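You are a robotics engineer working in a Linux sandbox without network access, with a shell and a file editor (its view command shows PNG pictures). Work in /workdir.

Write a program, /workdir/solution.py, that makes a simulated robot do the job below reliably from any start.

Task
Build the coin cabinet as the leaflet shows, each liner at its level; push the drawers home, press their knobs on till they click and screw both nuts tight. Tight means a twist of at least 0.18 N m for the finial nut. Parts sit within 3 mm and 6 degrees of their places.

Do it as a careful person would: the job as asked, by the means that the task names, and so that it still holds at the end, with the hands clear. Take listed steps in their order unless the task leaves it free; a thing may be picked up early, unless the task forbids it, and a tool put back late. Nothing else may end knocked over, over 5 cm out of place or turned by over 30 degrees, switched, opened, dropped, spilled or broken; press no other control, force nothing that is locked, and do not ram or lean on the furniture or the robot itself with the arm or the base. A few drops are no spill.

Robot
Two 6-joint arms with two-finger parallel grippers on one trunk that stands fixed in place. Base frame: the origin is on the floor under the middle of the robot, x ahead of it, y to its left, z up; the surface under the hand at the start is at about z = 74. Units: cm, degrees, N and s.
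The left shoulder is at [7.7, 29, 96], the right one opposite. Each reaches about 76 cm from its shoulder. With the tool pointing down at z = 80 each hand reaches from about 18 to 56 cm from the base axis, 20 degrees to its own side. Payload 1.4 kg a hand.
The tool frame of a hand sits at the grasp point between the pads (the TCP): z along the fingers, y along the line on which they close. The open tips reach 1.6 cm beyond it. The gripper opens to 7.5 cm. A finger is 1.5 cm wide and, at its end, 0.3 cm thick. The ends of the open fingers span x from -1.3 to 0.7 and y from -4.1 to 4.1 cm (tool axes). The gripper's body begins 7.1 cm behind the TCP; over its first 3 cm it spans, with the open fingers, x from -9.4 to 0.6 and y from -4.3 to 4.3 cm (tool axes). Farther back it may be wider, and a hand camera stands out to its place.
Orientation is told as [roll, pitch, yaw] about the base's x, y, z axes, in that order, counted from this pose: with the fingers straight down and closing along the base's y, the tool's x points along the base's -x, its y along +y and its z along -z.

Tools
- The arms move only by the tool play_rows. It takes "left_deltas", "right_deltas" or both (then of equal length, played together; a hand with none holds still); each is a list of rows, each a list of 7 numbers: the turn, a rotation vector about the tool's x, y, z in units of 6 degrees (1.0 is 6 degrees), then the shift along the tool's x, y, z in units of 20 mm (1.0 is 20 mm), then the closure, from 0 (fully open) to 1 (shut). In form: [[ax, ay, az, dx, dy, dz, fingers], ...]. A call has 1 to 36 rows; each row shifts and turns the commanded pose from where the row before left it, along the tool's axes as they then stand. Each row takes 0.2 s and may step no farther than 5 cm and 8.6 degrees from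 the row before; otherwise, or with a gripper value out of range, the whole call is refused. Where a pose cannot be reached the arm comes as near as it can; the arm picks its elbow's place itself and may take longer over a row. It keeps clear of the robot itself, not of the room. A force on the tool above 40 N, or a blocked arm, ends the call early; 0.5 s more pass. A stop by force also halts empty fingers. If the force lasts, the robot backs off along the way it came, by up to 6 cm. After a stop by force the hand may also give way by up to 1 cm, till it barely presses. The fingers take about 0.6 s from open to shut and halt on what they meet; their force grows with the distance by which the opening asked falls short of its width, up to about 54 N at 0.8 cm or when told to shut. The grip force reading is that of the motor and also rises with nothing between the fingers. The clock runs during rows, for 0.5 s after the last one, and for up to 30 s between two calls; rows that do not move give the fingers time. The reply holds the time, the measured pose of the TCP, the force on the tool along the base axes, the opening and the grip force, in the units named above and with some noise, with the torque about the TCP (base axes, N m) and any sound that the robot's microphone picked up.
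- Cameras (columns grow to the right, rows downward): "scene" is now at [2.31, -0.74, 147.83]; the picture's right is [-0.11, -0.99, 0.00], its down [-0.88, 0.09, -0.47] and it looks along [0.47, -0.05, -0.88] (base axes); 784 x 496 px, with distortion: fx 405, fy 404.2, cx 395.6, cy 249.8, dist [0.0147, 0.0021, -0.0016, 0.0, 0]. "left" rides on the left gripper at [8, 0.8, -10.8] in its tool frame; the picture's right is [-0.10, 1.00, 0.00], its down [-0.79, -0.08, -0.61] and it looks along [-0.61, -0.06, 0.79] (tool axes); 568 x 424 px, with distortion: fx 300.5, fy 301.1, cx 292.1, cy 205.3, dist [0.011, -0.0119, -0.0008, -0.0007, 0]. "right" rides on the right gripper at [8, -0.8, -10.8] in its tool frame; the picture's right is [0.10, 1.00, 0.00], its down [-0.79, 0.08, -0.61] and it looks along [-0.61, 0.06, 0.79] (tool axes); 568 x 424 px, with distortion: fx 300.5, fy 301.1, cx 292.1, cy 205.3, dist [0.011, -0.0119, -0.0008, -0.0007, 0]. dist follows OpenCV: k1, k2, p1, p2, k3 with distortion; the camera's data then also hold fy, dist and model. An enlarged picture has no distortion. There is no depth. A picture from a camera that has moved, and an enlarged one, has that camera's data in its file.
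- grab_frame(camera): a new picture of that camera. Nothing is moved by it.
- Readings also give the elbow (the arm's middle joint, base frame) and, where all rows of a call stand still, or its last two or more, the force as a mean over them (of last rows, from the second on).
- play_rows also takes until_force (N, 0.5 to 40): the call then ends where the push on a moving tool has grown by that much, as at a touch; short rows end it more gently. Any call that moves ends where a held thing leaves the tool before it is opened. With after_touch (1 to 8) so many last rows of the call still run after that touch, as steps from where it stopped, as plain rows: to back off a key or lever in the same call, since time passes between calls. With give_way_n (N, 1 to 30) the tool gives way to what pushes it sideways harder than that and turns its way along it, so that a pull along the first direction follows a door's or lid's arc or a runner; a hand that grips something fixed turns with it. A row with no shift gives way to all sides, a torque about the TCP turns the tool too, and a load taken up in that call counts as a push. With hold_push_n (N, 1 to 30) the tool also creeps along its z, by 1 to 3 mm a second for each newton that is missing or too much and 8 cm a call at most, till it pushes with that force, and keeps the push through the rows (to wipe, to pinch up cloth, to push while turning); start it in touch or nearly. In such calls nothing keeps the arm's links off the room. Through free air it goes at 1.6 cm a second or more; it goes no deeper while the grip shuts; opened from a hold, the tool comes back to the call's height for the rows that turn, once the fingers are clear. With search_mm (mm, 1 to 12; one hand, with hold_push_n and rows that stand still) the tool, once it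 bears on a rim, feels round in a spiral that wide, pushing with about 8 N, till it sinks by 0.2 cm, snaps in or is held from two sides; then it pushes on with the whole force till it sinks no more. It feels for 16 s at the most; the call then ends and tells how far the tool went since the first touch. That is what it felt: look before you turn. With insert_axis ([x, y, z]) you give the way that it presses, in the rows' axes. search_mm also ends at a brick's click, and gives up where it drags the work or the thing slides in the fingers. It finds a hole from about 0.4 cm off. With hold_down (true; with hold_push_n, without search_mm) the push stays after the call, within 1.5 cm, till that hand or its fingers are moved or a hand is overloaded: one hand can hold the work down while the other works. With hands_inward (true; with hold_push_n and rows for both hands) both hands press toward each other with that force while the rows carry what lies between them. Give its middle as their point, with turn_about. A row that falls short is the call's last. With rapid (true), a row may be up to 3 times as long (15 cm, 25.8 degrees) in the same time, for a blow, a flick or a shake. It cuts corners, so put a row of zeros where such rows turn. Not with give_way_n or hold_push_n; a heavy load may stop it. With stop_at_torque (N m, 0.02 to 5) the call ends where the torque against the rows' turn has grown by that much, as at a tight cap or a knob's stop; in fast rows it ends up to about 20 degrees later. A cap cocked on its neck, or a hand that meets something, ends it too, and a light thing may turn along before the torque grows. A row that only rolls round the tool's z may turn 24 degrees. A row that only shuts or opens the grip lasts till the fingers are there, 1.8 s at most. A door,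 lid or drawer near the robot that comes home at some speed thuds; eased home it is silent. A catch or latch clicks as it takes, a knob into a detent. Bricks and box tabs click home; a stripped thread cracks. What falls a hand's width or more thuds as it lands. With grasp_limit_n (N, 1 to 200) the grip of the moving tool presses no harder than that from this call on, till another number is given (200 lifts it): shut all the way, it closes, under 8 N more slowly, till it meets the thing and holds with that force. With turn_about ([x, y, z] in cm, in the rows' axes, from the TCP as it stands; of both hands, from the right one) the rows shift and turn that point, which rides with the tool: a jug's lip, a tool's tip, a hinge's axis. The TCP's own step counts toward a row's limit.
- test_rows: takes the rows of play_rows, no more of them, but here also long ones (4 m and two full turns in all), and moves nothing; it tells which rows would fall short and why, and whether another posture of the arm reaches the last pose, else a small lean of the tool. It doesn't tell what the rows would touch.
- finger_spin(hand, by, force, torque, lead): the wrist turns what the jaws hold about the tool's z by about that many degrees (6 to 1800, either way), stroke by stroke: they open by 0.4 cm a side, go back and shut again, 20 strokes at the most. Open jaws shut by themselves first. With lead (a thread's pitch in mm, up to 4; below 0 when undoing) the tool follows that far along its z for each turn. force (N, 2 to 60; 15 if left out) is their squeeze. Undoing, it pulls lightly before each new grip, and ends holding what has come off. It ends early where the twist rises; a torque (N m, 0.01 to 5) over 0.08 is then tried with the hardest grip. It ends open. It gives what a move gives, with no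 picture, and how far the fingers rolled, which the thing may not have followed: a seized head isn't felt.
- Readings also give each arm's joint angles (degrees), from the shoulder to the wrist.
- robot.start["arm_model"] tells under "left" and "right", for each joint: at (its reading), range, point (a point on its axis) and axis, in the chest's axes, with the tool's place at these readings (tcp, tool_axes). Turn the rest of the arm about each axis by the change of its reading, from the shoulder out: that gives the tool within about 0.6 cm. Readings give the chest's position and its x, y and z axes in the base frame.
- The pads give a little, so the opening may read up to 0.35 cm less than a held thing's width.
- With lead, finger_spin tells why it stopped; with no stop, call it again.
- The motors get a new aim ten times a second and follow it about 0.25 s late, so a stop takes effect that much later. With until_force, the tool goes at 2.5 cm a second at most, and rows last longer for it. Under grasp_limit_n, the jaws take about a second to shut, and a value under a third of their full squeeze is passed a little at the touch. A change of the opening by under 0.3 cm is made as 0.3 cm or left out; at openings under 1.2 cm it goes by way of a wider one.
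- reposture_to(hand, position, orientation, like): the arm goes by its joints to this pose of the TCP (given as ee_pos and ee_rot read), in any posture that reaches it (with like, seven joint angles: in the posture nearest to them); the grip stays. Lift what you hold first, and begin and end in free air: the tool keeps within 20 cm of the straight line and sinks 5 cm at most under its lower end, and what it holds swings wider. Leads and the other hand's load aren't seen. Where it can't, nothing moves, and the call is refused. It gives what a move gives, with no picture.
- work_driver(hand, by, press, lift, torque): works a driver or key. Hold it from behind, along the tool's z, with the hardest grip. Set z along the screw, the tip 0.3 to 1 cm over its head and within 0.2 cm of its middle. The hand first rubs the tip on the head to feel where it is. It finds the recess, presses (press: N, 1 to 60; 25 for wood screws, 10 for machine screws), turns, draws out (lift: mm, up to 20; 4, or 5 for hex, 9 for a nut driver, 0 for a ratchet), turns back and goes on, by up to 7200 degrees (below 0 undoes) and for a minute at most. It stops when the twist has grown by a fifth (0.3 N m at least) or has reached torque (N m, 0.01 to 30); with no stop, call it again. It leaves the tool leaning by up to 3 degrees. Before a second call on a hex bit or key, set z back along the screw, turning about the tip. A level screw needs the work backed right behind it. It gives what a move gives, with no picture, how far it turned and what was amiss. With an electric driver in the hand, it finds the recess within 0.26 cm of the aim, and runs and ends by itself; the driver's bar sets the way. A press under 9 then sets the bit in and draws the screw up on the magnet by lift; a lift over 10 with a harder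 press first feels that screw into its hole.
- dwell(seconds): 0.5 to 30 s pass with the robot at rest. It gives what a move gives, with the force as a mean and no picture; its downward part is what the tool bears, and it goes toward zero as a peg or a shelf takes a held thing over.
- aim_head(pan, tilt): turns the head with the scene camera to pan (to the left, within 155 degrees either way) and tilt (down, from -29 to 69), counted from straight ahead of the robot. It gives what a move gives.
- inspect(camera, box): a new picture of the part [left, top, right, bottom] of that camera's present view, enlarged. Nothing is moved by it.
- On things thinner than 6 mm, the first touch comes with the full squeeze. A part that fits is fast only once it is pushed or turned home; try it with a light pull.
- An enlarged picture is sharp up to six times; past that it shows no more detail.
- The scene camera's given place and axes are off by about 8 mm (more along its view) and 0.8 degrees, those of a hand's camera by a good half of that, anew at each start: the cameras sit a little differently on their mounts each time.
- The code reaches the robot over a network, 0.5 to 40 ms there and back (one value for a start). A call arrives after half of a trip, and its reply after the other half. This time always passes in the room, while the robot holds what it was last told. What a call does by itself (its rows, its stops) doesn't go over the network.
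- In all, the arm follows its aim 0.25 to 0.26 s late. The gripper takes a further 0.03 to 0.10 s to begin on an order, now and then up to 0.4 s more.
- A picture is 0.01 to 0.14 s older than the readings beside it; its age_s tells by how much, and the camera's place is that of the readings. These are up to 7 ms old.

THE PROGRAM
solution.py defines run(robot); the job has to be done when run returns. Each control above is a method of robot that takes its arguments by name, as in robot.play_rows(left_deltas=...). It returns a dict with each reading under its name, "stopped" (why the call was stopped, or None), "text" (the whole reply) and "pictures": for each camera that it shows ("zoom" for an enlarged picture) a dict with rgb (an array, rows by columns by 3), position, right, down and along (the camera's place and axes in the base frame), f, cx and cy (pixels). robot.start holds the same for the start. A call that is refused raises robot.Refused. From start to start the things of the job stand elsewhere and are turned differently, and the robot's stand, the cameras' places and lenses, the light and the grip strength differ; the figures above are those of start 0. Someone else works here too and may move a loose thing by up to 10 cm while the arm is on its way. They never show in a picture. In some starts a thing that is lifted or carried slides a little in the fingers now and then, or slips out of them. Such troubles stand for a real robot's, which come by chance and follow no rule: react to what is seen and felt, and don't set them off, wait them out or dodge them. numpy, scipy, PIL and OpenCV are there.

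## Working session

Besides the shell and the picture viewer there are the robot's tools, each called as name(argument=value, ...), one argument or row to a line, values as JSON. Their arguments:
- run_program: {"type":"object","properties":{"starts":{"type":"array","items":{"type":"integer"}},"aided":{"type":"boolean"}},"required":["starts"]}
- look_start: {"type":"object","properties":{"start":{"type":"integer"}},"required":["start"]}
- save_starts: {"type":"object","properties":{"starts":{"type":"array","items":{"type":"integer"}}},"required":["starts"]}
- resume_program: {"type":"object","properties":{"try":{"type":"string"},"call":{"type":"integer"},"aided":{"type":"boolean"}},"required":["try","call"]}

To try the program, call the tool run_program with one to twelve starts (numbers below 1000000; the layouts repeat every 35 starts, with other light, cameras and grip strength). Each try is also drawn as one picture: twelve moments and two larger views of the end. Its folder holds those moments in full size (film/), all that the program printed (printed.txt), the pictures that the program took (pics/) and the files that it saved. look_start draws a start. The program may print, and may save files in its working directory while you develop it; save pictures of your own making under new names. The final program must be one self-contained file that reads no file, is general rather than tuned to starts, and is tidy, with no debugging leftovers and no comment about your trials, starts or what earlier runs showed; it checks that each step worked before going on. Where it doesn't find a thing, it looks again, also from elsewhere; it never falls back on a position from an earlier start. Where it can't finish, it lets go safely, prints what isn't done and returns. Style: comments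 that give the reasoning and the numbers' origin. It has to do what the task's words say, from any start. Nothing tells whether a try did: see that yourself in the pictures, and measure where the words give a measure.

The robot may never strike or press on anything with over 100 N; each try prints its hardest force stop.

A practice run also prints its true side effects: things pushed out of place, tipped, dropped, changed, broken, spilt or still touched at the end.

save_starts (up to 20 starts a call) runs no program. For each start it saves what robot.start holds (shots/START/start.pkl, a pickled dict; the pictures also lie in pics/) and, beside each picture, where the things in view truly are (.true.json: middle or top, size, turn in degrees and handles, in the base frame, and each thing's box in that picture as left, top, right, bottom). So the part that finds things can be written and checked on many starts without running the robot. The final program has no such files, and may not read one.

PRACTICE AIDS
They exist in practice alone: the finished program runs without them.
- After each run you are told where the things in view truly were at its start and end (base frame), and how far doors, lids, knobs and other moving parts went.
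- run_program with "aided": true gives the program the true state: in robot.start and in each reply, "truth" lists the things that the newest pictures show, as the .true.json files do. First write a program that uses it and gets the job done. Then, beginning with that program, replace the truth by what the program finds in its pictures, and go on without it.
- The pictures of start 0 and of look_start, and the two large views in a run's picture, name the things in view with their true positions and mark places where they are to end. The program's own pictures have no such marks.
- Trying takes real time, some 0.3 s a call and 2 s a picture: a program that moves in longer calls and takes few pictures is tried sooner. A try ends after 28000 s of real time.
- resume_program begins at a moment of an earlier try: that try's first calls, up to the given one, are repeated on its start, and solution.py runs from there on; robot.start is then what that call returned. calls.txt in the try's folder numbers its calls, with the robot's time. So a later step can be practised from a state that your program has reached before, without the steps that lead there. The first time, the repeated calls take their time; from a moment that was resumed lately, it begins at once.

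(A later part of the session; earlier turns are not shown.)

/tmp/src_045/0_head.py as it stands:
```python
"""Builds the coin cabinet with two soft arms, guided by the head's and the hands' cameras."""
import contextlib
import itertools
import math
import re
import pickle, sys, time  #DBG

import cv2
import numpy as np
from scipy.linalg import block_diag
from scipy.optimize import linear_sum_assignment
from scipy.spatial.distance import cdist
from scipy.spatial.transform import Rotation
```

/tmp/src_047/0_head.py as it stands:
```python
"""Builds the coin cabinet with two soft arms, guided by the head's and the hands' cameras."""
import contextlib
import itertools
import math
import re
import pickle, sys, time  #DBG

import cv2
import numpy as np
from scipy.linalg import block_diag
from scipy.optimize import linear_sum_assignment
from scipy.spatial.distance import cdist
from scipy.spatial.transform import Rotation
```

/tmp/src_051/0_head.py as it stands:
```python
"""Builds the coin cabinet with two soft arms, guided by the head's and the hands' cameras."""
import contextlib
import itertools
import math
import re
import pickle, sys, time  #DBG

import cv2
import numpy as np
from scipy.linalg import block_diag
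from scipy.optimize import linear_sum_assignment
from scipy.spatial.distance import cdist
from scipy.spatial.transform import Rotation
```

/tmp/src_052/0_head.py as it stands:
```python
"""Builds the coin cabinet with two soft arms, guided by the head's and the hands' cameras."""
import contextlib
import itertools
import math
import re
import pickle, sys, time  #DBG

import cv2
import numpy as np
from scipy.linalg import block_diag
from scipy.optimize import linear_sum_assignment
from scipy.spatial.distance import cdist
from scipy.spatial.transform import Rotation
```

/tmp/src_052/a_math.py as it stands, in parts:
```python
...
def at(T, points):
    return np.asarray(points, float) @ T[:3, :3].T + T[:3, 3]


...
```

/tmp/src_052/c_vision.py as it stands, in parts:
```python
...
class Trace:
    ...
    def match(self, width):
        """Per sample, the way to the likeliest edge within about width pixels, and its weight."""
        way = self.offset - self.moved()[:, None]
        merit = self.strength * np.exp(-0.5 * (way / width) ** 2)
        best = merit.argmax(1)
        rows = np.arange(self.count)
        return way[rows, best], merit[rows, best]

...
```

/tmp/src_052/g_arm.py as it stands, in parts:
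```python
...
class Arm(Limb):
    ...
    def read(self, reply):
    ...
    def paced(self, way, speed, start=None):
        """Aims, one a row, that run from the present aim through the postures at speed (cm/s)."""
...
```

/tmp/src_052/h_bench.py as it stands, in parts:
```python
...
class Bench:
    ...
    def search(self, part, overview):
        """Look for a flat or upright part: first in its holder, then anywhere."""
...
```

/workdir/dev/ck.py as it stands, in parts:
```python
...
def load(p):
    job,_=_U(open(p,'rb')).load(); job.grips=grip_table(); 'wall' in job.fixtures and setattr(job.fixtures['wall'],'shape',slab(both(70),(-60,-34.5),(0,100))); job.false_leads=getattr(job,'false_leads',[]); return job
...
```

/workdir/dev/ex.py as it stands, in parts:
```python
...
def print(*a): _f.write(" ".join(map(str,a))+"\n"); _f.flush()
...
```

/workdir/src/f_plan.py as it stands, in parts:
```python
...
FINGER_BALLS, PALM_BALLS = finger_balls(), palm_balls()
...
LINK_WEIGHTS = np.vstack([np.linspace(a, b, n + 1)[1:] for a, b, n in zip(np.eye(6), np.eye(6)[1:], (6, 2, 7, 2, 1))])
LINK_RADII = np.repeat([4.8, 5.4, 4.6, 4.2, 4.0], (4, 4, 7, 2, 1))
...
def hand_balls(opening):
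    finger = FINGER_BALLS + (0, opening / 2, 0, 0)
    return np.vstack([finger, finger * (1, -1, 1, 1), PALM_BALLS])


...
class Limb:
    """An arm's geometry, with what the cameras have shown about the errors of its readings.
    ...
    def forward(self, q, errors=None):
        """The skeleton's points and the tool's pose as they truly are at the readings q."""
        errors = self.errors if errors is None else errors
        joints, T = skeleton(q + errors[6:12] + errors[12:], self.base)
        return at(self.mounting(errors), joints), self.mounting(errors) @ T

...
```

run_program(
  starts=[0],
)

```text
start 0: the program ran to its end; ended at 51 s after 366 calls; force stops 0; side effects: none; picture: runs/053_start0/film.png
truly, at the start (base frame, cm): cabinet plinth middle [51.1, -2.7, 82.0], turned -92.0 degrees; cabinet side middle [52.9, 35.8, 80.8], turned 179.0 degrees; cabinet side middle [52.6, 17.8, 80.8], turned 179.0 degrees; cabinet back middle [58.2, 26.8, 80.5], turned -91.0 degrees; coin drawer middle [31.9, 34.6, 75.9], turned -91.0 degrees; dime liner middle [42.1, -19.7, 75.7], turned -90.0 degrees; coin drawer middle [31.7, 19.6, 75.9], turned -91.0 degrees; cent liner middle [28.6, -13.6, 75.7], turned -116.0 degrees; coin drawer middle [44.3, 34.5, 75.9], turned -91.0 degrees; nickel liner middle [42.1, -32.7, 75.7], turned -90.0 degrees; coin drawer middle [44.1, 19.5, 75.9], turned -91.0 degrees; quarter liner middle [31.3, -32.7, 75.7], turned -90.0 degrees; cabinet top middle [54.3, -22.3, 76.8], turned -90.0 degrees; name board middle [58.7, -39.0, 76.8], turned -90.0 degrees; drawer knob middle [30.6, -45.1, 75.7], turned -134.0 degrees; drawer knob middle [34.7, -42.7, 76.1], turned -90.0 degrees
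truly, at the end (base frame, cm): cabinet plinth middle [51.1, -2.7, 82.0], turned -92.0 degrees; cabinet side middle [52.9, 35.8, 80.8], turned 179.0 degrees; cabinet side middle [52.6, 17.8, 80.8], turned 179.0 degrees; cabinet back middle [58.2, 26.8, 80.5], turned -91.0 degrees; coin drawer middle [31.9, 34.6, 75.9], turned -91.0 degrees; dime liner middle [42.1, -19.7, 75.7], turned -90.0 degrees; coin drawer middle [31.7, 19.6, 75.9], turned -91.0 degrees; cent liner middle [28.6, -13.6, 75.7], turned -116.0 degrees; coin drawer middle [44.3, 34.5, 75.9], turned -91.0 degrees; nickel liner middle [42.1, -32.7, 75.7], turned -90.0 degrees; coin drawer middle [44.1, 19.5, 75.9], turned -91.0 degrees; quarter liner middle [31.3, -32.7, 75.7], turned -90.0 degrees; cabinet top middle [54.3, -22.3, 76.8], turned -90.0 degrees; name board middle [58.7, -39.0, 76.8], turned -90.0 degrees; drawer knob middle [30.6, -45.1, 75.7], turned -134.0 degrees; drawer knob middle [34.7, -42.7, 76.1], turned -90.0 degrees
```

```bash
cd /workdir; grep -v "^travel" runs/053_start0/dbg.txt | cut -c1-420 | head -8; cat > dev/pb5.py <<'E'
exec(open('dev/ck.py').read())
P=pickle.load(open('runs/053_start0/probe.pkl','rb'))
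L,R=Limb(1),Limb(-1)
hand=hand_balls(7.5); nf=2*len(FINGER_BALLS)
names=['finger']*nf+['rail']*(len(PALM_BALLS)-11)+['motor']*5+['cam']*6+['up']*6+['elb']*2+['fore']*7+['wr']*2+['wm']
r=np.r_[hand[:,3],LINK_RADII]
def balls(a,q):
    j,T=a.forward(q); return np.vstack([at(T,hand[:,:3]),LINK_WEIGHTS@j])
res=[]
for lq,Q,text in P:
    m=re.search(r'row (\d+)[^;.]*other arm',text)
    if not m: res.append((-9,'none','',text[:100])); continue
    k=int(m[1])-1
    d=cdist(balls(R,Q[k]),balls(L,lq))-r-r[:,None]; i,j=np.unravel_index(d.argmin(),d.shape)
    res.append((d.min(),names[i],names[j],k))
import collections
g=collections.defaultdict(list)
for d,a,b,k in res: g[tuple(sorted((a,b)))].append(d)
for k,v in sorted(g.items()): print(k,len(v),np.percentile(v,[0,50,90,100]).round(1))
print([x[3] for x in res if x[0]==-9][:5])
E
python3 dev/pb5.py
```

```text
[ 52.4   13.7  105.53]
every row is in reach ['stopped', 'text', 'every row is in reach', 'pictures']
right hand would fall short: row 34, 35, 36 (row 34: the arm would meet the other arm; short by 0.7 cm and 1.0 degrees; no clear posture reaches the last pose from here; it does with the tool turned by [6.0, 0.0, 14.0] degrees about the base axes) ['stopped', 'text', 'right hand would fall short', 'pictures']
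every row is in reach ['stopped', 'text', 'every row is in reach', 'pictures']
[33.36  2.1  98.16]
right hand would fall short: row 34, 35, 36 (row 34: the arm would meet the other arm; short by 0.4 cm and 1.0 degrees; no clear posture reaches the last pose from here; it does with the tool turned by [9.0, 5.0, 11.0] degrees about the base axes) ['stopped', 'text', 'right hand would fall short', 'pictures']
right hand would fall short: row 36 (row 36: the arm would meet the other arm; short by 0.3 cm and 1.0 degrees; no clear posture reaches the last pose from here) ['stopped', 'text', 'right hand would fall short', 'pictures']
right hand would fall short: row 25, 26, 27, 28, 29, 30, 31, 32, 33, 34, 35, 36 (row 25: the arm would meet the other arm; short by 0.3 cm and 0.0 degrees; no clear posture reaches the last pose from here) ['stopped', 'text', 'right hand would fall short', 'pictures']
('', 'none') 201 [-9. -9. -9. -9.]
('cam', 'finger') 1 [0.8 0.8 0.8 0.8]
('cam', 'fore') 4 [-0.7  0.2  1.   1.2]
('cam', 'motor') 1 [1.1 1.1 1.1 1.1]
('cam', 'wm') 2 [-1.  -0.4  0.   0.2]
('finger', 'finger') 10 [-0.6  0.3  0.9  1.3]
('finger', 'fore') 23 [-0.6  0.   0.9  2.9]
('finger', 'motor') 3 [-0.7 -0.6  0.1  0.3]
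('finger', 'rail') 3 [0.3 0.5 0.8 0.8]
('finger', 'up') 5 [-1.   0.5  1.2  1.4]
('finger', 'wm') 66 [-1.1  0.8  1.4  2.3]
('finger', 'wr') 17 [-1.5 -0.8  0.3  0.3]
('fore', 'rail') 1 [-0.7 -0.7 -0.7 -0.7]
('fore', 'wm') 1 [1.3 1.3 1.3 1.3]
('fore', 'wr') 1 [0.5 0.5 0.5 0.5]
('motor', 'wm') 2 [-1.2 -1.1 -1.  -1. ]
('rail', 'up') 2 [0.2 1.7 3.  3.3]
('rail', 'wm') 4 [-1.2  0.4  0.7  0.7]
('rail', 'wr') 1 [-0.4 -0.4 -0.4 -0.4]
('up', 'wm') 1 [-0.2 -0.2 -0.2 -0.2]
('wm', 'wm') 5 [-0.3  0.4  1.2  1.3]
('wm', 'wr') 6 [0.  0.7 1.  1.3]
['every row is in reach', 'every row is in reach', 'every row is in reach', 'every row is in reach', 'every row is in reach']
```

```bash
cd /workdir; dev/pa <<'E'
@@ f_
<<<<
LINK_RADII = np.repeat([4.8, 5.4, 4.6, 4.2, 4.0], (4, 4, 7, 2, 1))
====
LINK_RADII = np.repeat([4.8, 5.4, 4.6, 4.2, 4.0], (4, 4, 7, 2, 1))
# Toward the other arm the robot keeps the links farther off by so much, as test_rows tells.
LINK_BERTH = np.repeat([3.0, 1.5, 1.0], (8, 7, 3))
>>>>
<<<<
            theirs, sizes = self.other.balls()
====
            theirs, sizes = self.other.balls()
            sizes[-len(LINK_BERTH):] += LINK_BERTH
            radii[-len(LINK_BERTH):] += LINK_BERTH
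>>>>
@@ g_
<<<<
        while len(aims):
            rows = {
====
        # The first aim may be more than a row away.
        aims = np.vstack([self.paced(aims[:1], 18), *aims[1:]])
        while len(aims):
            rows = {
>>>>
E
grep -n "LOOSE_FIT\|NUDGED =" src/*.py | head -20; W=200 A=1 dev/l 052_start65 440 500
```

```text
src/j_hands.py:5:NUDGED = spread((0.15, 0.15, 0.005), (0.03, 0.03, 0.7))      # the doubt in a thing that may have been touched
src/j_hands.py:6:LOOSE_FIT = spread((0.08, 0.08, 0.03), (0.4, 0.4, 0.7))      # the play of a part in its seat
src/j_hands.py:51:        return {host: doubt if doubt is LOOSE_FIT else 12 * doubt for host, doubt in self.hosts.items()}
src/k_job.py:168:        return {self.plinth: NUDGED, **dict.fromkeys(self.sides, LOOSE_FIT)}
src/k_job.py:321:        seat = Seat(self.in_cabinet(pose((0, y, rest))), {self.plinth: NUDGED, self.top: LOOSE_FIT}, (ROD_TIP - rest,), air=0.7)
src/k_job.py:368:        seen = self.look([arm], {self.top: LOOSE_FIT, nut: spread((0.03, 0.03, 0.3), 0.3)}, around, around)
src/k_job.py:374:        seat = Seat(lambda: self.top.world @ pose((4.78, 0, 0.3)), {self.plinth: NUDGED, self.top: LOOSE_FIT}, (TOP_THICKNESS - 0.3,))
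440  look #43 c450 True [0.91] left [ 0.07 -0.08 -0.15 -0.51 -0.46 0.48] 
441       drawer 1 [-0.07 -0.04 0.08 0.03 -0.1 -0.04] 0.85/436 1.00/9 | 100 91 90 96 76
442  at grip, miss [-0.05 0.05 -0.05 -0.07 -0.11 0.02] opening 2.59
443  closed 0.72
444 PUT drawer 1 left [38.85 14.98 76.17] 4.5
445 travel left 2 legs to [27.89 12.85 79. ] [-58. 55. 94. 70. 27. 35.] lag [-0.34 -0.07 0.37 0.53 0.16 -0.65]
446  look #44 c460 False [0.62, 0.62, 0.61] left [-0.02 -0.09 -0.12 -0.39 0.54 0.23] 
447       plinth [-0.07 0.03 0. 0. -0.01 -0.06] 0.96/64 0.16/22 
448       left side [-0.01 0.03 0. 0. -0.03 0.22] 0.00/0 0.58/262 
449       right side [-0.18 -0.03 -0. 0.2 -0.24 -0.07] 0.73/40 0.21/24 
450       drawer 1 [ 0.19 -0.05 -0.01 0.48 -0.16 0.24] 0.89/409 0.00/0 | 93 82 67 89 4 100
451  look #45 c460 False [0.61, 0.62, 0.61] left [-0.04 -0.08 -0.11 -0.34 0.58 0.22] 
452       plinth [-0.08 0.03 0.01 0.01 -0.08 -0.13] 0.93/63 0.17/23 
453       left side [-0.02 0.03 -0. 0.02 0.01 0.26] 0.00/0 0.58/262 
454       right side [-0.17 -0.04 0. 0.08 -0.31 -0.07] 0.74/40 0.22/25 
455       drawer 1 [ 0.21 -0.06 -0.03 0.58 -0.23 0.35] 0.89/410 0.00/0 | 93 81 65 89 4 100
456  look #46 c460 False [0.61, 0.54, 0.61] left [ 0.05 -0.05 -0.12 -0.19 0.62 -0.14] 
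457       plinth [-0.05 0.02 0.01 0.02 -0.06 -0.09] 0.96/64 0.16/21 
458       left side [-0.04 0.03 -0. 0.01 -0.04 0.24] 0.00/0 0.58/263 
459       right side [-0.16 -0.03 0. 0.16 -0.21 0.04] 0.74/39 0.22/25 
460       drawer 1 [ -1.18 -0.06 0.7 0.67 -20.12 0.26] 0.89/411 0.00/0 | 93 81 65 89 4 100
461  look #47 c460 False [0.62, 0.48, 0.61] left [-0.04 -0.08 -0.1 -0.35 0.61 0.22] 
462       plinth [-0.08 0.03 0.01 0.01 -0.07 -0.1 ] 0.94/63 0.16/22 
463       left side [-0.01 0.03 0. 0.02 0.01 0.24] 0.00/0 0.58/262 
464       right side [-0.17 -0.04 0. 0.05 -0.22 -0.08] 0.71/39 0.20/23 
465       drawer 1 [ 1.76 -0.06 -0.23 0.5 19.65 0.43] 0.89/410 0.00/0 | 93 81 67 89 4 100
466  look #48 c460 False [0.53, 0.51, 0.52] left [ 0.04 -0.04 -0.12 -0.17 0.61 -0.14] 
467       plinth [-0.06 0.03 0.01 0.01 -0.07 -0.05] 0.84/63 0.17/23 
468       left side [-0.02 0.02 -0. 0.03 -0. 0.22] 0.00/0 0.58/261 
469       right side [-0.15 -0.03 0. 0.18 -0.33 -0. ] 0.74/40 0.20/23 
470       drawer 1 [ -1.39 -0.06 2.13 1.08 -26.25 0.85] 0.64/242 0.00/0 | 25 81 62 90 4 100
471  look #49 c460 False [0.45, 0.45, 0.44] left [-0.03 -0.05 -0.17 -0.32 0.29 0.18] 
472       plinth [-0.02 0.04 0.01 -0. 0.01 -0.18] 0.48/95 0.18/24 
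473       left side [-0.06 0.01 -0. 0.08 -0.13 0.31] 0.00/0 0.59/265 
474       right side [-0.08 -0.04 0.01 -0.19 0.05 0.12] 0.82/40 0.19/23 
475       drawer 1 [-0.13 0.04 0.06 1.39 2.08 0.65] 0.40/155 0.00/0 | 10 80 83 90 2 100
476 TROUBLE drawer 1 the drawer 1 or its place is not seen 
477 travel left 2 legs to [36.15 27.7 99.7 ] [-30. 17. 99. 85. 40. 66.] lag [-0.04 -0.86 1. -0.11 1.09 0.25]
478    spot red liner [28.88 -4.83 75.15] 79 0.96 602 False
479    spot blue liner [ 41.82 -18.46 74.83] 179 0.97 610 False
480    spot orange liner [ 27.4 -21.14 75.15] 179 0.94 650 False
481    spot top [54.27 -8.19 75.58] -1 0.96 649 False
482    spot plinth [44.16 13.81 74.03] -12 0.88 1200 False
483    spot board [ 58.51 -25.12 74.62] -1 0.96 390 False
484    spot nut 1 [ 64.21 -27.33 74. ] -6 1.0 77 False
485    spot nut 2 [ 51.73 -21.46 74.78] 9 0.99 110 False
486    spot knob 1 [ 56.18 -35.44 74.93] -148 1.0 84 False
487    spot knob 2 [ 42.25 -31.47 75.61] -98 0.98 49 False
488    spot knob 3 [ 42.19 -26.21 75.68] -40 0.98 46 False
489    spot knob 4 [ 36.94 -28.52 75.69] -50 0.94 85 False
490 PUT drawer 1 left [38.79 15. 76.18] 4.5
491 travel left 2 legs to [27.51 13.63 79.02] [-58. 55. 94. 70. 27. 35.] lag [-0.25 0.73 -2.18 1.43 -0.56 -0.79]
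492  look #50 c481 False [0.61, 0.61, 0.6] left [-0.06 -0.05 -0.06 -0.17 0.45 0.09] 
493       plinth [-0.02 0.03 0. -0. -0.01 -0.25] 0.86/87 0.24/33 
494       left side [-0. -0.01 -0. -0.17 -0.32 0.42] 0.80/4 0.54/228 
495       right side [-0.15 -0.02 -0.01 0.15 -0.21 0.09] 0.65/30 0.22/26 
496       drawer 1 [ 0.19 -0.05 -0.01 0.39 -0.15 0.25] 0.88/407 0.00/0 | 92 83 72 90 4 100
497  look #51 c481 False [0.6, 0.61, 0.6] left [-0.06 -0.04 -0.05 -0.15 0.46 0.08] 
498       plinth [-0.02 0.03 0. -0. -0.06 -0.26] 0.85/86 0.23/32 
499       left side [-0. -0.01 -0. -0.17 -0.28 0.43] 0.80/4 0.54/228 
500       right side [-0.15 -0.02 -0.01 0.12 -0.2 0.09] 0.62/29 0.23/27 
```

```bash
cd /workdir; grep -n "def support" -A12 src/c_vision.py; grep -n "class Trace" -A75 src/c_vision.py;  W=200 A=1 dev/l 052_start69 1080 1134
```

```text
292:def support(traces, bodies):
293-    """The share of the bodies' visible outline that lies on edges, and the number of samples that do."""
294-    good = total = 0
295-    for t in traces:
296-        if t.body in bodies:
297-            way, weight = t.match(0.7 + 0.7 * t.noise[:, None])
298-            good, total = good + int(((np.abs(way) < 0.8 + t.noise) & (weight > 0.15)).sum()), total + t.count
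299-    return good / max(total, 1), good
115:class Trace:
116-    """The visible outline of one body in one view, with the picture's edges across it."""
117-
118-    def __init__(self, view, body, blockers, reach):
119-        self.view, self.body, self.reach = view, body, reach
120-        T, eye = body.world, view.camera.world[:3, 3]
121-        local, along = body.shape.outline(at(inv(T), eye))
122-        points = at(T, local)
123-        px, depth = view.project(points)
124-        step = view.project(at(T, local + 0.02 * along))[0] - px
125-        length = np.linalg.norm(step, axis=1)
126-        per_cm = view.f[0] / np.maximum(depth, 1)
127-        # Edges seen end on tell nothing, and samples nearer than 3 pixels tell the same.
128-        keep = (depth > 2) & view.shows(px) & (length > 0.005 * per_cm)
129-        share = np.minimum(length / 0.02 * body.shape.step / 3.0, 1)
130-        keep &= np.diff(np.floor(np.cumsum(share)), prepend=0) > 0
131-        self.index = np.flatnonzero(keep)
132-        blockers = [b for b in blockers if b is not body or not isinstance(b.shape, Turned)]
133-        if len(self.index):
134-            self.index = self.index[~hidden(points[self.index], eye, blockers)]
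135-        self.local, self.pixels = local[self.index], px[self.index]
136-        self.noise = np.hypot(EDGE_NOISE, SHAPE_ERROR * per_cm[self.index])
137-        self.count = len(self.index)
138-        if self.count:
139-            tangent = unit(step[self.index])
140-            self.normal = tangent[:, ::-1] * (1, -1)
141-            if reach:
142-                self.read_edges(tangent)
143-
144-    def read_edges(self, tangent):
145-        view = self.view
146-        across = np.arange(-self.reach - 3, self.reach + 4)
147-        line = self.pixels[:, None] + across[:, None] * self.normal[:, None]
148-        strip = line[:, :, None] + np.arange(-2, 3)[:, None] * tangent[:, None, None]
149-        tone = view.sample(view.tone, strip).mean(2)
150-        slope = (tone[:, 2:] - tone[:, :-2]) / 2
151-        grey = slope.mean(2, keepdims=True)
152-        # A change of hue counts more than one of brightness, which grain and shadows also make.
153-        power = np.sqrt(grey[..., 0] ** 2 + 2 * ((slope - grey) ** 2).sum(2))
154-        left, mid, right = power[:, 1:-3], power[:, 2:-2], power[:, 3:-1]
155-        crisp = mid - 0.7 * np.minimum(power[:, :-4], power[:, 4:])
156-        peak = (mid > left) & (mid >= right) & view.shows(line[:, 3:-3])
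157-        self.strength = np.where(peak, np.clip((crisp - 0.006) / 0.03, 0, 1), 0)
158-        self.offset = across[3:-3] + 0.5 * (left - right) / np.minimum(left - 2 * mid + right, -1e-9) * peak
159-
160-    def moved(self):
161-        """How far each sample now lies across its edge from where the picture was read."""
162-        return ((self.view.project(at(self.body.world, self.local))[0] - self.pixels) * self.normal).sum(1)
163-
164-    def slopes(self, free):
165-        """Derivatives of moved() by the twists of the free bodies."""
166-        view = self.view
167-        points = at(self.body.world, self.local)
168-        cam = view.camera.world
169-        c = at(inv(cam), points)
170-        n = self.normal * view.f
171-        g = (np.c_[n, -(n * c[:, :2]).sum(1) / c[:, 2]] / c[:, 2:]) @ cam[:3, :3].T
172-        J = np.zeros((self.count, 6 * len(free)))
173-        carried, carrying = self.body.lineage(), view.camera.lineage()
174-        for i, body in enumerate(free):
175-            sign = (body in carried) - (body in carrying)
176-            if sign:
177-                axes = np.eye(3) if body.parent is None else body.parent.world[:3, :3]
178-                J[:, 6 * i:6 * i + 6] = sign * np.c_[g @ axes, np.cross(points - body.world[:3, 3], g) @ axes]
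179-        return J
180-
181-    def match(self, width):
182-        """Per sample, the way to the likeliest edge within about width pixels, and its weight."""
183-        way = self.offset - self.moved()[:, None]
184-        merit = self.strength * np.exp(-0.5 * (way / width) ** 2)
185-        best = merit.argmax(1)
186-        rows = np.arange(self.count)
187-        return way[rows, best], merit[rows, best]
188-
189-    def commit(self):
190-        """Forget all edges but the ones on which the samples lie now."""
1080  look #111 c1112 True [0.96] right [ 0.08 0.22 0.05 0.2 -0.08 0.23] 
1081       knob 3 [ 0.08 -0.33 -0.06 0.14 0.32 -0.09] 0.96/46 0.92/145 0.92/45 | 97 97 99
1082   reversed? [162.00000000000006, -108.00000000000006]
1083  at grip, miss [-0.01 -0.04 -0.07 -0.18 -0.29 0.1 ] opening 2.60
1084  closed 1.65
1085 PUT knob 3 right [39.47 10.12 85.58] 0
1086 travel right 3 legs to [36.45 9.46 85.62] [ 45. 40. 134. -65. 34. -101.] lag [ 0.3 0.7 -0.22 -1.9 -0.22 1.4 ]
1087  watch left from [-12.46 21.1 -3.69] sine 1.00 [(0.24), (0.24), (0.56)]
1088 travel left 1 legs to [35.15 20.54 86.02] [ 12. 25. 135. 4. -79. 25.] lag [-0.08 0.09 -0.11 -1.3 -0.62 -1.29]
1089  look #112 c1127 True [0.85, 0.7, 0.79] right [ 0.14 -0.1 0.01 -0.03 0.17 -0.49] left [-0.02 -0.03 -0.17 0.26 -0.27 -0.2 ] 
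1090       plinth [-0.01 -0.02 0. 0.01 0. 0.42] 0.00/0 0.00/0 0.82/196 1.00/12 0.77/216 
1091       drawer 4 [-0.23 0.02 0.01 0.01 -0.05 -0.21] 0.70/55 0.64/45 0.64/75 0.90/160 0.99/389 
1092       knob 3 [ 0.08 -0.02 -0.07 0.01 0.37 0.8 ] 0.00/0 0.00/0 0.70/7 0.95/41 0.83/24 | 91 95 80 70 100 64 80 93
1093   line up: miss 0.53 [ 0.19 -0.4 -0.21 -1.14 0.65 -1.23]
1094  look #113 c1133 True [0.84, 0.85, 0.8] right [-0.02 -0.01 0.01 -0.03 -0. 0.08] left [ 0.01 -0.01 0.02 -0.01 0.1 -0.02] 
1095       plinth [-0.06 -0.01 -0. 0.01 0.03 0.15] 0.00/0 0.00/0 0.86/214 1.00/12 0.62/173 
1096       drawer 4 [ 0.02 0. -0. -0.05 -0.11 -0.07] 0.61/54 0.58/46 0.58/80 0.93/212 0.99/376 
1097       knob 3 [-0.04 -0.01 0.02 0. -0.17 0.86] 1.00/5 0.93/13 1.00/4 1.00/17 0.95/21 | 93 93 68 76 100 61 76 96
1098   line up: miss 0.07 [ 0.01 0.05 0.05 0.34 1.06 -0.33]
1099    step 0.32 -> 1.05 astray 0.16 [ 0.13 0.08 -0. -0.11 0.61 -0.46] lag [ 0.1 0.4 -0.1 -1. 0.1 0.4] F [-1.1 -1. 2.2]
1100    step 0.14 -> 0.84 astray 0.12 [-0.09 -0.07 -0. -0.21 0.31 -0.27] lag [ 0.2 0.1 -0.2 -0.4 0.1 0.2] F [-2.4 -1.3 2.5]
1101    step 0.02 -> 0.80 astray 0.06 [ 0.04 -0.03 -0. -0.11 -0.09 -0.37] lag [ 0.2 -0.1 -0.2 0.2 0.1 0.1] F [ 0.7 2.1 -1.8]
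1102    step 0.26 -> 0.52 astray 0.11 [ 0.09 0.06 -0. -0. -0.2 -0.27] lag [ 0.2 -0.1 -0.1 0. 0.1 0.2] F [-1.5 -0.4 -2.5]
1103    step 0.19 -> 0.45 astray 0.02 [-0.02 -0. -0. -0.01 -0. -0.07] lag [ 0.1 -0. -0.3 0.1 0.2 0.1] F [-0.9 0.8 -2.5]
1104    step 0.25 -> 0.27 astray 0.12 [ 0.08 0.09 0. 0.3 -0.11 -0.07] lag [ 0. 0.1 -0.2 -0.2 -0. 0.3] F [-2.2 -0.4 -0.7]
1105    step 0.26 -> 0.20 astray 0.15 [ 0.07 0.11 0. 0.91 0.19 -0.14] lag [ 0.1 0.1 -0.2 -0.2 -0.7 0.3] F [-5.3 -5.3 0.2]
1106    step 0.26 -> 0.16 astray 0.11 [ 0.02 0.09 0. 1.32 0.38 -0.13] lag [ 0.1 0.2 -0.5 -0.2 -1.1 0.2] F [-7.1 -6.9 3.7]
1107    step 0.26 -> 0.07 astray 0.10 [ 0.02 0.07 0. 2.12 0.57 -0.1 ] lag [ 0.3 0.4 -0.5 -0.6 -2.1 0.5] F [-7.2 -5.3 1.8]
1108    step 0.26 -> 0.07 astray 0.20 [ 0.01 0.16 0. 2.83 0.77 -0.17] lag [ 0.2 0.3 -0.5 -0.7 -2.8 0.5] F [-8.3 -8.7 5.4]
1109  look #114 c1148 False [0.79, 0.77, 0.64] right [-0.24 0.1 -0. 0.08 0.04 0.56] left [0.05 0. 0.01 0.04 0.01 0.06] 
1110       plinth [ 0.06 0.06 -0. -0.02 0.02 -0.27] 0.78/7 0.56/5 0.86/208 0.00/0 0.53/139 
1111       drawer 4 [ 0.2 0.09 0.01 0.09 -0.04 0.27] 0.71/55 0.82/49 0.53/56 0.91/162 1.00/325 
1112       knob 3 [ 0.26 -0.14 -0.3 0. -0.63 0.14] 0.00/0 0.80/4 0.00/0 0.00/0 0.60/6 | 93 91 78 75 100 74 75 97
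1113  look #115 c1148 False [0.7, 0.59, 0.64] right [-0.25 0.1 0. 0.06 0.07 0.62] left [0.04 0.01 0.02 0.01 0.09 0.07] 
1114       plinth [ 0.04 0.06 -0. -0.05 0.12 -0.25] 0.80/8 0.25/2 0.86/206 0.00/0 0.51/133 
1115       drawer 4 [ 0.2 0.09 0. 0.07 -0.07 0.22] 0.68/53 0.80/48 0.47/46 0.89/157 1.00/327 
1116       knob 3 [ 0.35 -0. -0.15 0. 6.99 0.03] 0.00/0 0.00/0 0.00/0 0.00/0 0.44/4 | 92 90 79 76 100 74 75 97
1117  look #116 c1148 True [0.81, 0.59, 0.78] right [-0.25 0.1 0. 0.06 0.1 0.64] left [0.04 0.01 0.02 0.02 0.1 0.08] 
1118       plinth [ 0.04 0.05 -0. -0.05 0.13 -0.29] 0.78/7 0.44/4 0.86/205 0.00/0 0.52/137 
1119       drawer 4 [ 0.19 0.09 0. 0.13 -0.14 0.25] 0.72/56 0.82/49 0.52/54 0.92/162 0.99/331 
1120       knob 3 [-1.25 -0.2 -0.23 0.22 8.72 0.39] 1.00/6 0.86/12 0.00/0 0.00/0 0.46/6 | 94 91 81 72 94 74 76 97
1121   pin: depth 1.89 astray 1.29 drawer out -0.20
1122  look #117 c1155 True [0.73, 0.61, 0.8] right [-0.17 0.08 -0.06 0.02 0.15 0.39] left [ 0.04 -0.03 0.01 -0.01 0.08 -0.02] 
1123       plinth [ 0.03 -0.06 0.01 0.04 0.05 -0.32] 0.44/4 1.00/3 0.82/193 0.00/0 0.48/127 
1124       drawer 4 [ 0.02 -0.07 0.01 0.02 -0.41 0.5 ] 0.48/41 0.47/29 0.53/62 0.91/174 0.98/321 
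1125       knob 3 [ 0.02 -0.07 -0.12 0.06 0.24 0.12] 0.83/5 0.93/14 0.00/0 0.00/0 0.42/5 | 80 82 83 78 100 71 80 95
1126   drawn out True 2.045636375658951
1127  look #118 c1160 True [0.83, 0.74, 0.81] right [ 0.22 -0.07 0.04 -0.08 -0.21 -0.56] left [-0.08 0.01 0.01 -0.04 0.14 0.02] 
1128       plinth [-0.12 0.07 -0. 0.02 -0. 0.16] 0.25/2 0.00/0 0.88/209 0.00/0 0.55/145 
1129       drawer 4 [-0.06 -0.05 -0.01 -0.14 0.01 0.04] 0.65/60 0.67/51 0.54/60 0.94/170 0.96/340 
1130       knob 3 [-0. -0.01 -0.02 0. -0.12 0. ] 1.00/6 0.84/16 0.00/0 0.00/0 0.00/0 | 93 89 76 77 100 73 76 95
1131   line up: miss 1.49 [ -0.49 -0.86 0.51 -0.15 -6.05 -24.74]
1132 TROUBLE knob 4 the right arm cannot reach there 
1133 travel left 1 legs to [ 23.77 33.66 112.21] [ 10. -30. 95. 80. 0. 0.] lag [ 0.84 -0.04 -0.05 0.29 -0.51 0.44]
1134       REPLY play_rows None {'heard': 'thud'}
```

```bash
cd /workdir; cat > dev/sw.py <<'E'
import re,glob,sys
for f in sorted(sum([glob.glob(f'/workdir/runs/{b}_*/dbg.txt') for b in sys.argv[1:]],[])):
    L=open(f).read().split('\n'); prev=None; chain=0
    for i,l in enumerate(L):
        m=re.match(r' look #(\d+) c(\d+) (\w+)',l)
        if not m: continue
        j=i+1
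        while L[j].startswith('      '): j+=1
        last=L[j-1].split('|')[0]
        name=last.strip().split(' [')[0]
        hits=sum(int(x) for x in re.findall(r'\d\.\d\d/(\d+)',last))
        tot=sum(int(h)/max(float(s),.01) for s,h in re.findall(r'(\d\.\d\d)/(\d+)',last))
        if prev and prev[0]==m[2] and prev[1]=='False' and j>i+1:
            chain+=1
            if m[3]=='True': print(f.split('/')[-2],i+1,'#'+m[1],'chain',chain,name,'first',first,'hits',hits,'of %d'%tot,re.search(r'\[.*?\]',last)[0],'|',L[j].strip()[:50])
        else: chain=0; first=(hits,int(tot))
        prev=(m[2],m[3])
E
python3 dev/sw.py 048 049 050 051 052 | cut -c1-200
```

```text
051_start53 1321 #128 chain 1 knob 3 first (101, 205) hits 120 of 197 [ 0.36 -0.6  -0.15  0.88  0.39 -1.89] | placed knob 3 True off 0.84 [ 0.16 -0.25 -0.78 -2.
052_start59 1014 #104 chain 1 knob 3 first (69, 165) hits 71 of 130 [-0.44  0.1  -1.    0.33 44.27  0.29] | drawn out True 1.8574112425833107
052_start59 1023 #106 chain 1 knob 3 first (73, 147) hits 107 of 158 [ 0.6   0.21 -0.75 -0.6  -6.19 -0.68] | line up: miss 1.79 [ -0.18  -0.44   1.    -9.62 -3
052_start69 1117 #116 chain 2 knob 3 first (10, 15) hits 24 of 32 [-1.25 -0.2  -0.23  0.22  8.72  0.39] | pin: depth 1.89 astray 1.29 drawer out -0.20
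```

```bash
cd /workdir; A=1 dev/l 052_start70 981 995 | cut -c1-120; echo; grep "spot plinth" runs/052_start70/dbg.txt | awk '{print $(NF-2), $(NF-1), $0}' | sort -rn | head -12 | cut -c1-100; echo; grep "spot plinth" runs/052_start69/dbg.txt | awk '{print $(NF-2), $(NF-1), $0}' | sort -rn | head -12 | cut -c1-100;  grep -h "drawn out" runs/04[6-9]*/dbg.txt runs/05*/dbg.txt | cut -c1-25 | sort | uniq -c | sort -k5 -n | head -40; grep -l "no click" runs/04[4-9]*/printed.txt runs/05*/printed.txt; grep -n "^PIN_LENGTH\|PIN_LENGTH =\|KNOB_LENGTH.*=\|DRAWER_FRONT.*=" src/b_parts.py
```

```text
981 travel left 1 legs to [ 25.18 33.39 112.79] [ 10. -30. 95. 80. 0. 0.] lag [-1.19 -0.22 0.33 -0.02 1.04 -1.06]
982 travel right 3 legs to [ 36.09 -28.61 99.1 ] [ 29. -12. 124. 46. -59. 58.] lag [ 1.66 1.45 -3.17 4.61 -1.9 1.32]
983    spot plinth [44.04 -1.83 73.98] -5 0.63 1764 False
984    spot plinth [43.98 -1.82 74.03] -5 0.63 1766 False
985    spot plinth [35.22 -8.08 73.42] -6 0.44 332 False
986    spot plinth [34.33 -7.54 73.53] -2 0.46 354 False
987    spot plinth [32.56 -7.53 73.81] 0 0.46 348 False
988    spot plinth [32.62 -6.82 74.12] -3 0.44 342 False
989    spot plinth [34.58 -1.92 74.06] -7 0.56 438 False
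990    spot plinth [34.41 -4.72 73.95] 10 0.43 332 False
991    spot plinth [34.64 -1.25 73.99] -6 0.49 373 False
992    spot plinth [36.04 -1.47 74.03] -7 0.54 406 False
993    spot plinth [34.18 -1.3 74.02] 2 0.5 384 False
994    spot plinth [35.17 1.1 74.25] -21 0.41 312 False
995    spot plinth [36.05 -1.35 74.03] -6 0.52 398 False

0.97 529    spot plinth [51.97 -3.09 74.  ] -3 0.97 529 False
0.97 528    spot plinth [51.97 -3.09 74.  ] 177 0.97 528 False
0.82 584    spot plinth [44.27 -1.77 74.04] -7 0.82 584 False
0.82 582    spot plinth [44.26 -1.77 74.04] -7 0.82 582 False
0.81 580    spot plinth [44.25 -1.8  74.04] -7 0.81 580 False
0.81 576    spot plinth [43.92 -1.68 74.  ] -7 0.81 576 False
0.81 576    spot plinth [43.9  -1.68 74.02] -7 0.81 576 False
0.81 575    spot plinth [43.93 -1.67 74.01] -7 0.81 575 False
0.81 574    spot plinth [44.23 -1.78 74.05] -6 0.81 574 False
0.81 571    spot plinth [44.23 -1.78 74.05] -6 0.81 571 False
0.81 571    spot plinth [44.18 -1.68 74.19] -7 0.81 571 False
0.81 570    spot plinth [43.93 -1.68 74.  ] -7 0.81 570 False

0.97 1234    spot plinth [53.64  8.83 74.01] 167 0.97 1234 False
0.7 413    spot plinth [42.98  7.87 73.97] 4 0.7 413 False
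0.69 417    spot plinth [42.96  7.86 73.98] 5 0.69 417 False
0.69 416    spot plinth [42.97  7.87 73.97] 4 0.69 416 False
0.69 414    spot plinth [42.96  7.87 73.99] 5 0.69 414 False
0.69 413    spot plinth [42.97  7.86 73.99] 5 0.69 413 False
0.69 412    spot plinth [42.97  7.87 73.98] 5 0.69 412 False
0.69 412    spot plinth [42.96  7.88 73.97] 5 0.69 412 False
0.69 411    spot plinth [42.96  7.88 74.  ] 5 0.69 411 False
0.69 408    spot plinth [42.98  7.88 73.98] 5 0.69 408 False
0.68 416    spot plinth [42.91  7.86 73.98] 4 0.68 416 False
0.68 410    spot plinth [42.97  7.87 73.98] 5 0.68 410 False
      1   drawn out True -0.00612
      1   drawn out True 0.206016
      1   drawn out True 0.500829
      1   drawn out True 1.029263
      1   drawn out True 1.099052
      1   drawn out True 1.101155
      1   drawn out True 1.178598
      1   drawn out True 1.234588
      1   drawn out True 1.544689
      1   drawn out True 1.857411
      1   drawn out True 1.870197
      1   drawn out True 1.895353
      1   drawn out True 1.895965
      1   drawn out True 1.928083
      1   drawn out True 1.995874
      1   drawn out True 2.043820
      1   drawn out True 2.045636
      1   drawn out True 2.199943
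      1   drawn out True 2.200174
      1   drawn out True 3.792509
      1   drawn out True 10.70323
      1   drawn out True 10.79726
      1   drawn out True 10.84930
      1   drawn out True 10.91277
      1   drawn out True 10.96682
      1   drawn out True 11.09837
      1   drawn out True 11.10337
      1   drawn out True 11.29207
      1   drawn out True 13.18157
      1   drawn out True 14.15443
      1   drawn out True 15.51272
115:DRAWER_FRONT, DRAWER_LEVELS = -5.46, (PLINTH_HEIGHT,) + tuple(SIDE_FOOT + z for z in RAIL_TOPS)
117:KNOB_HOLE, KNOB_LENGTH, PIN_LENGTH = 1.2, 1.8, 0.7
```

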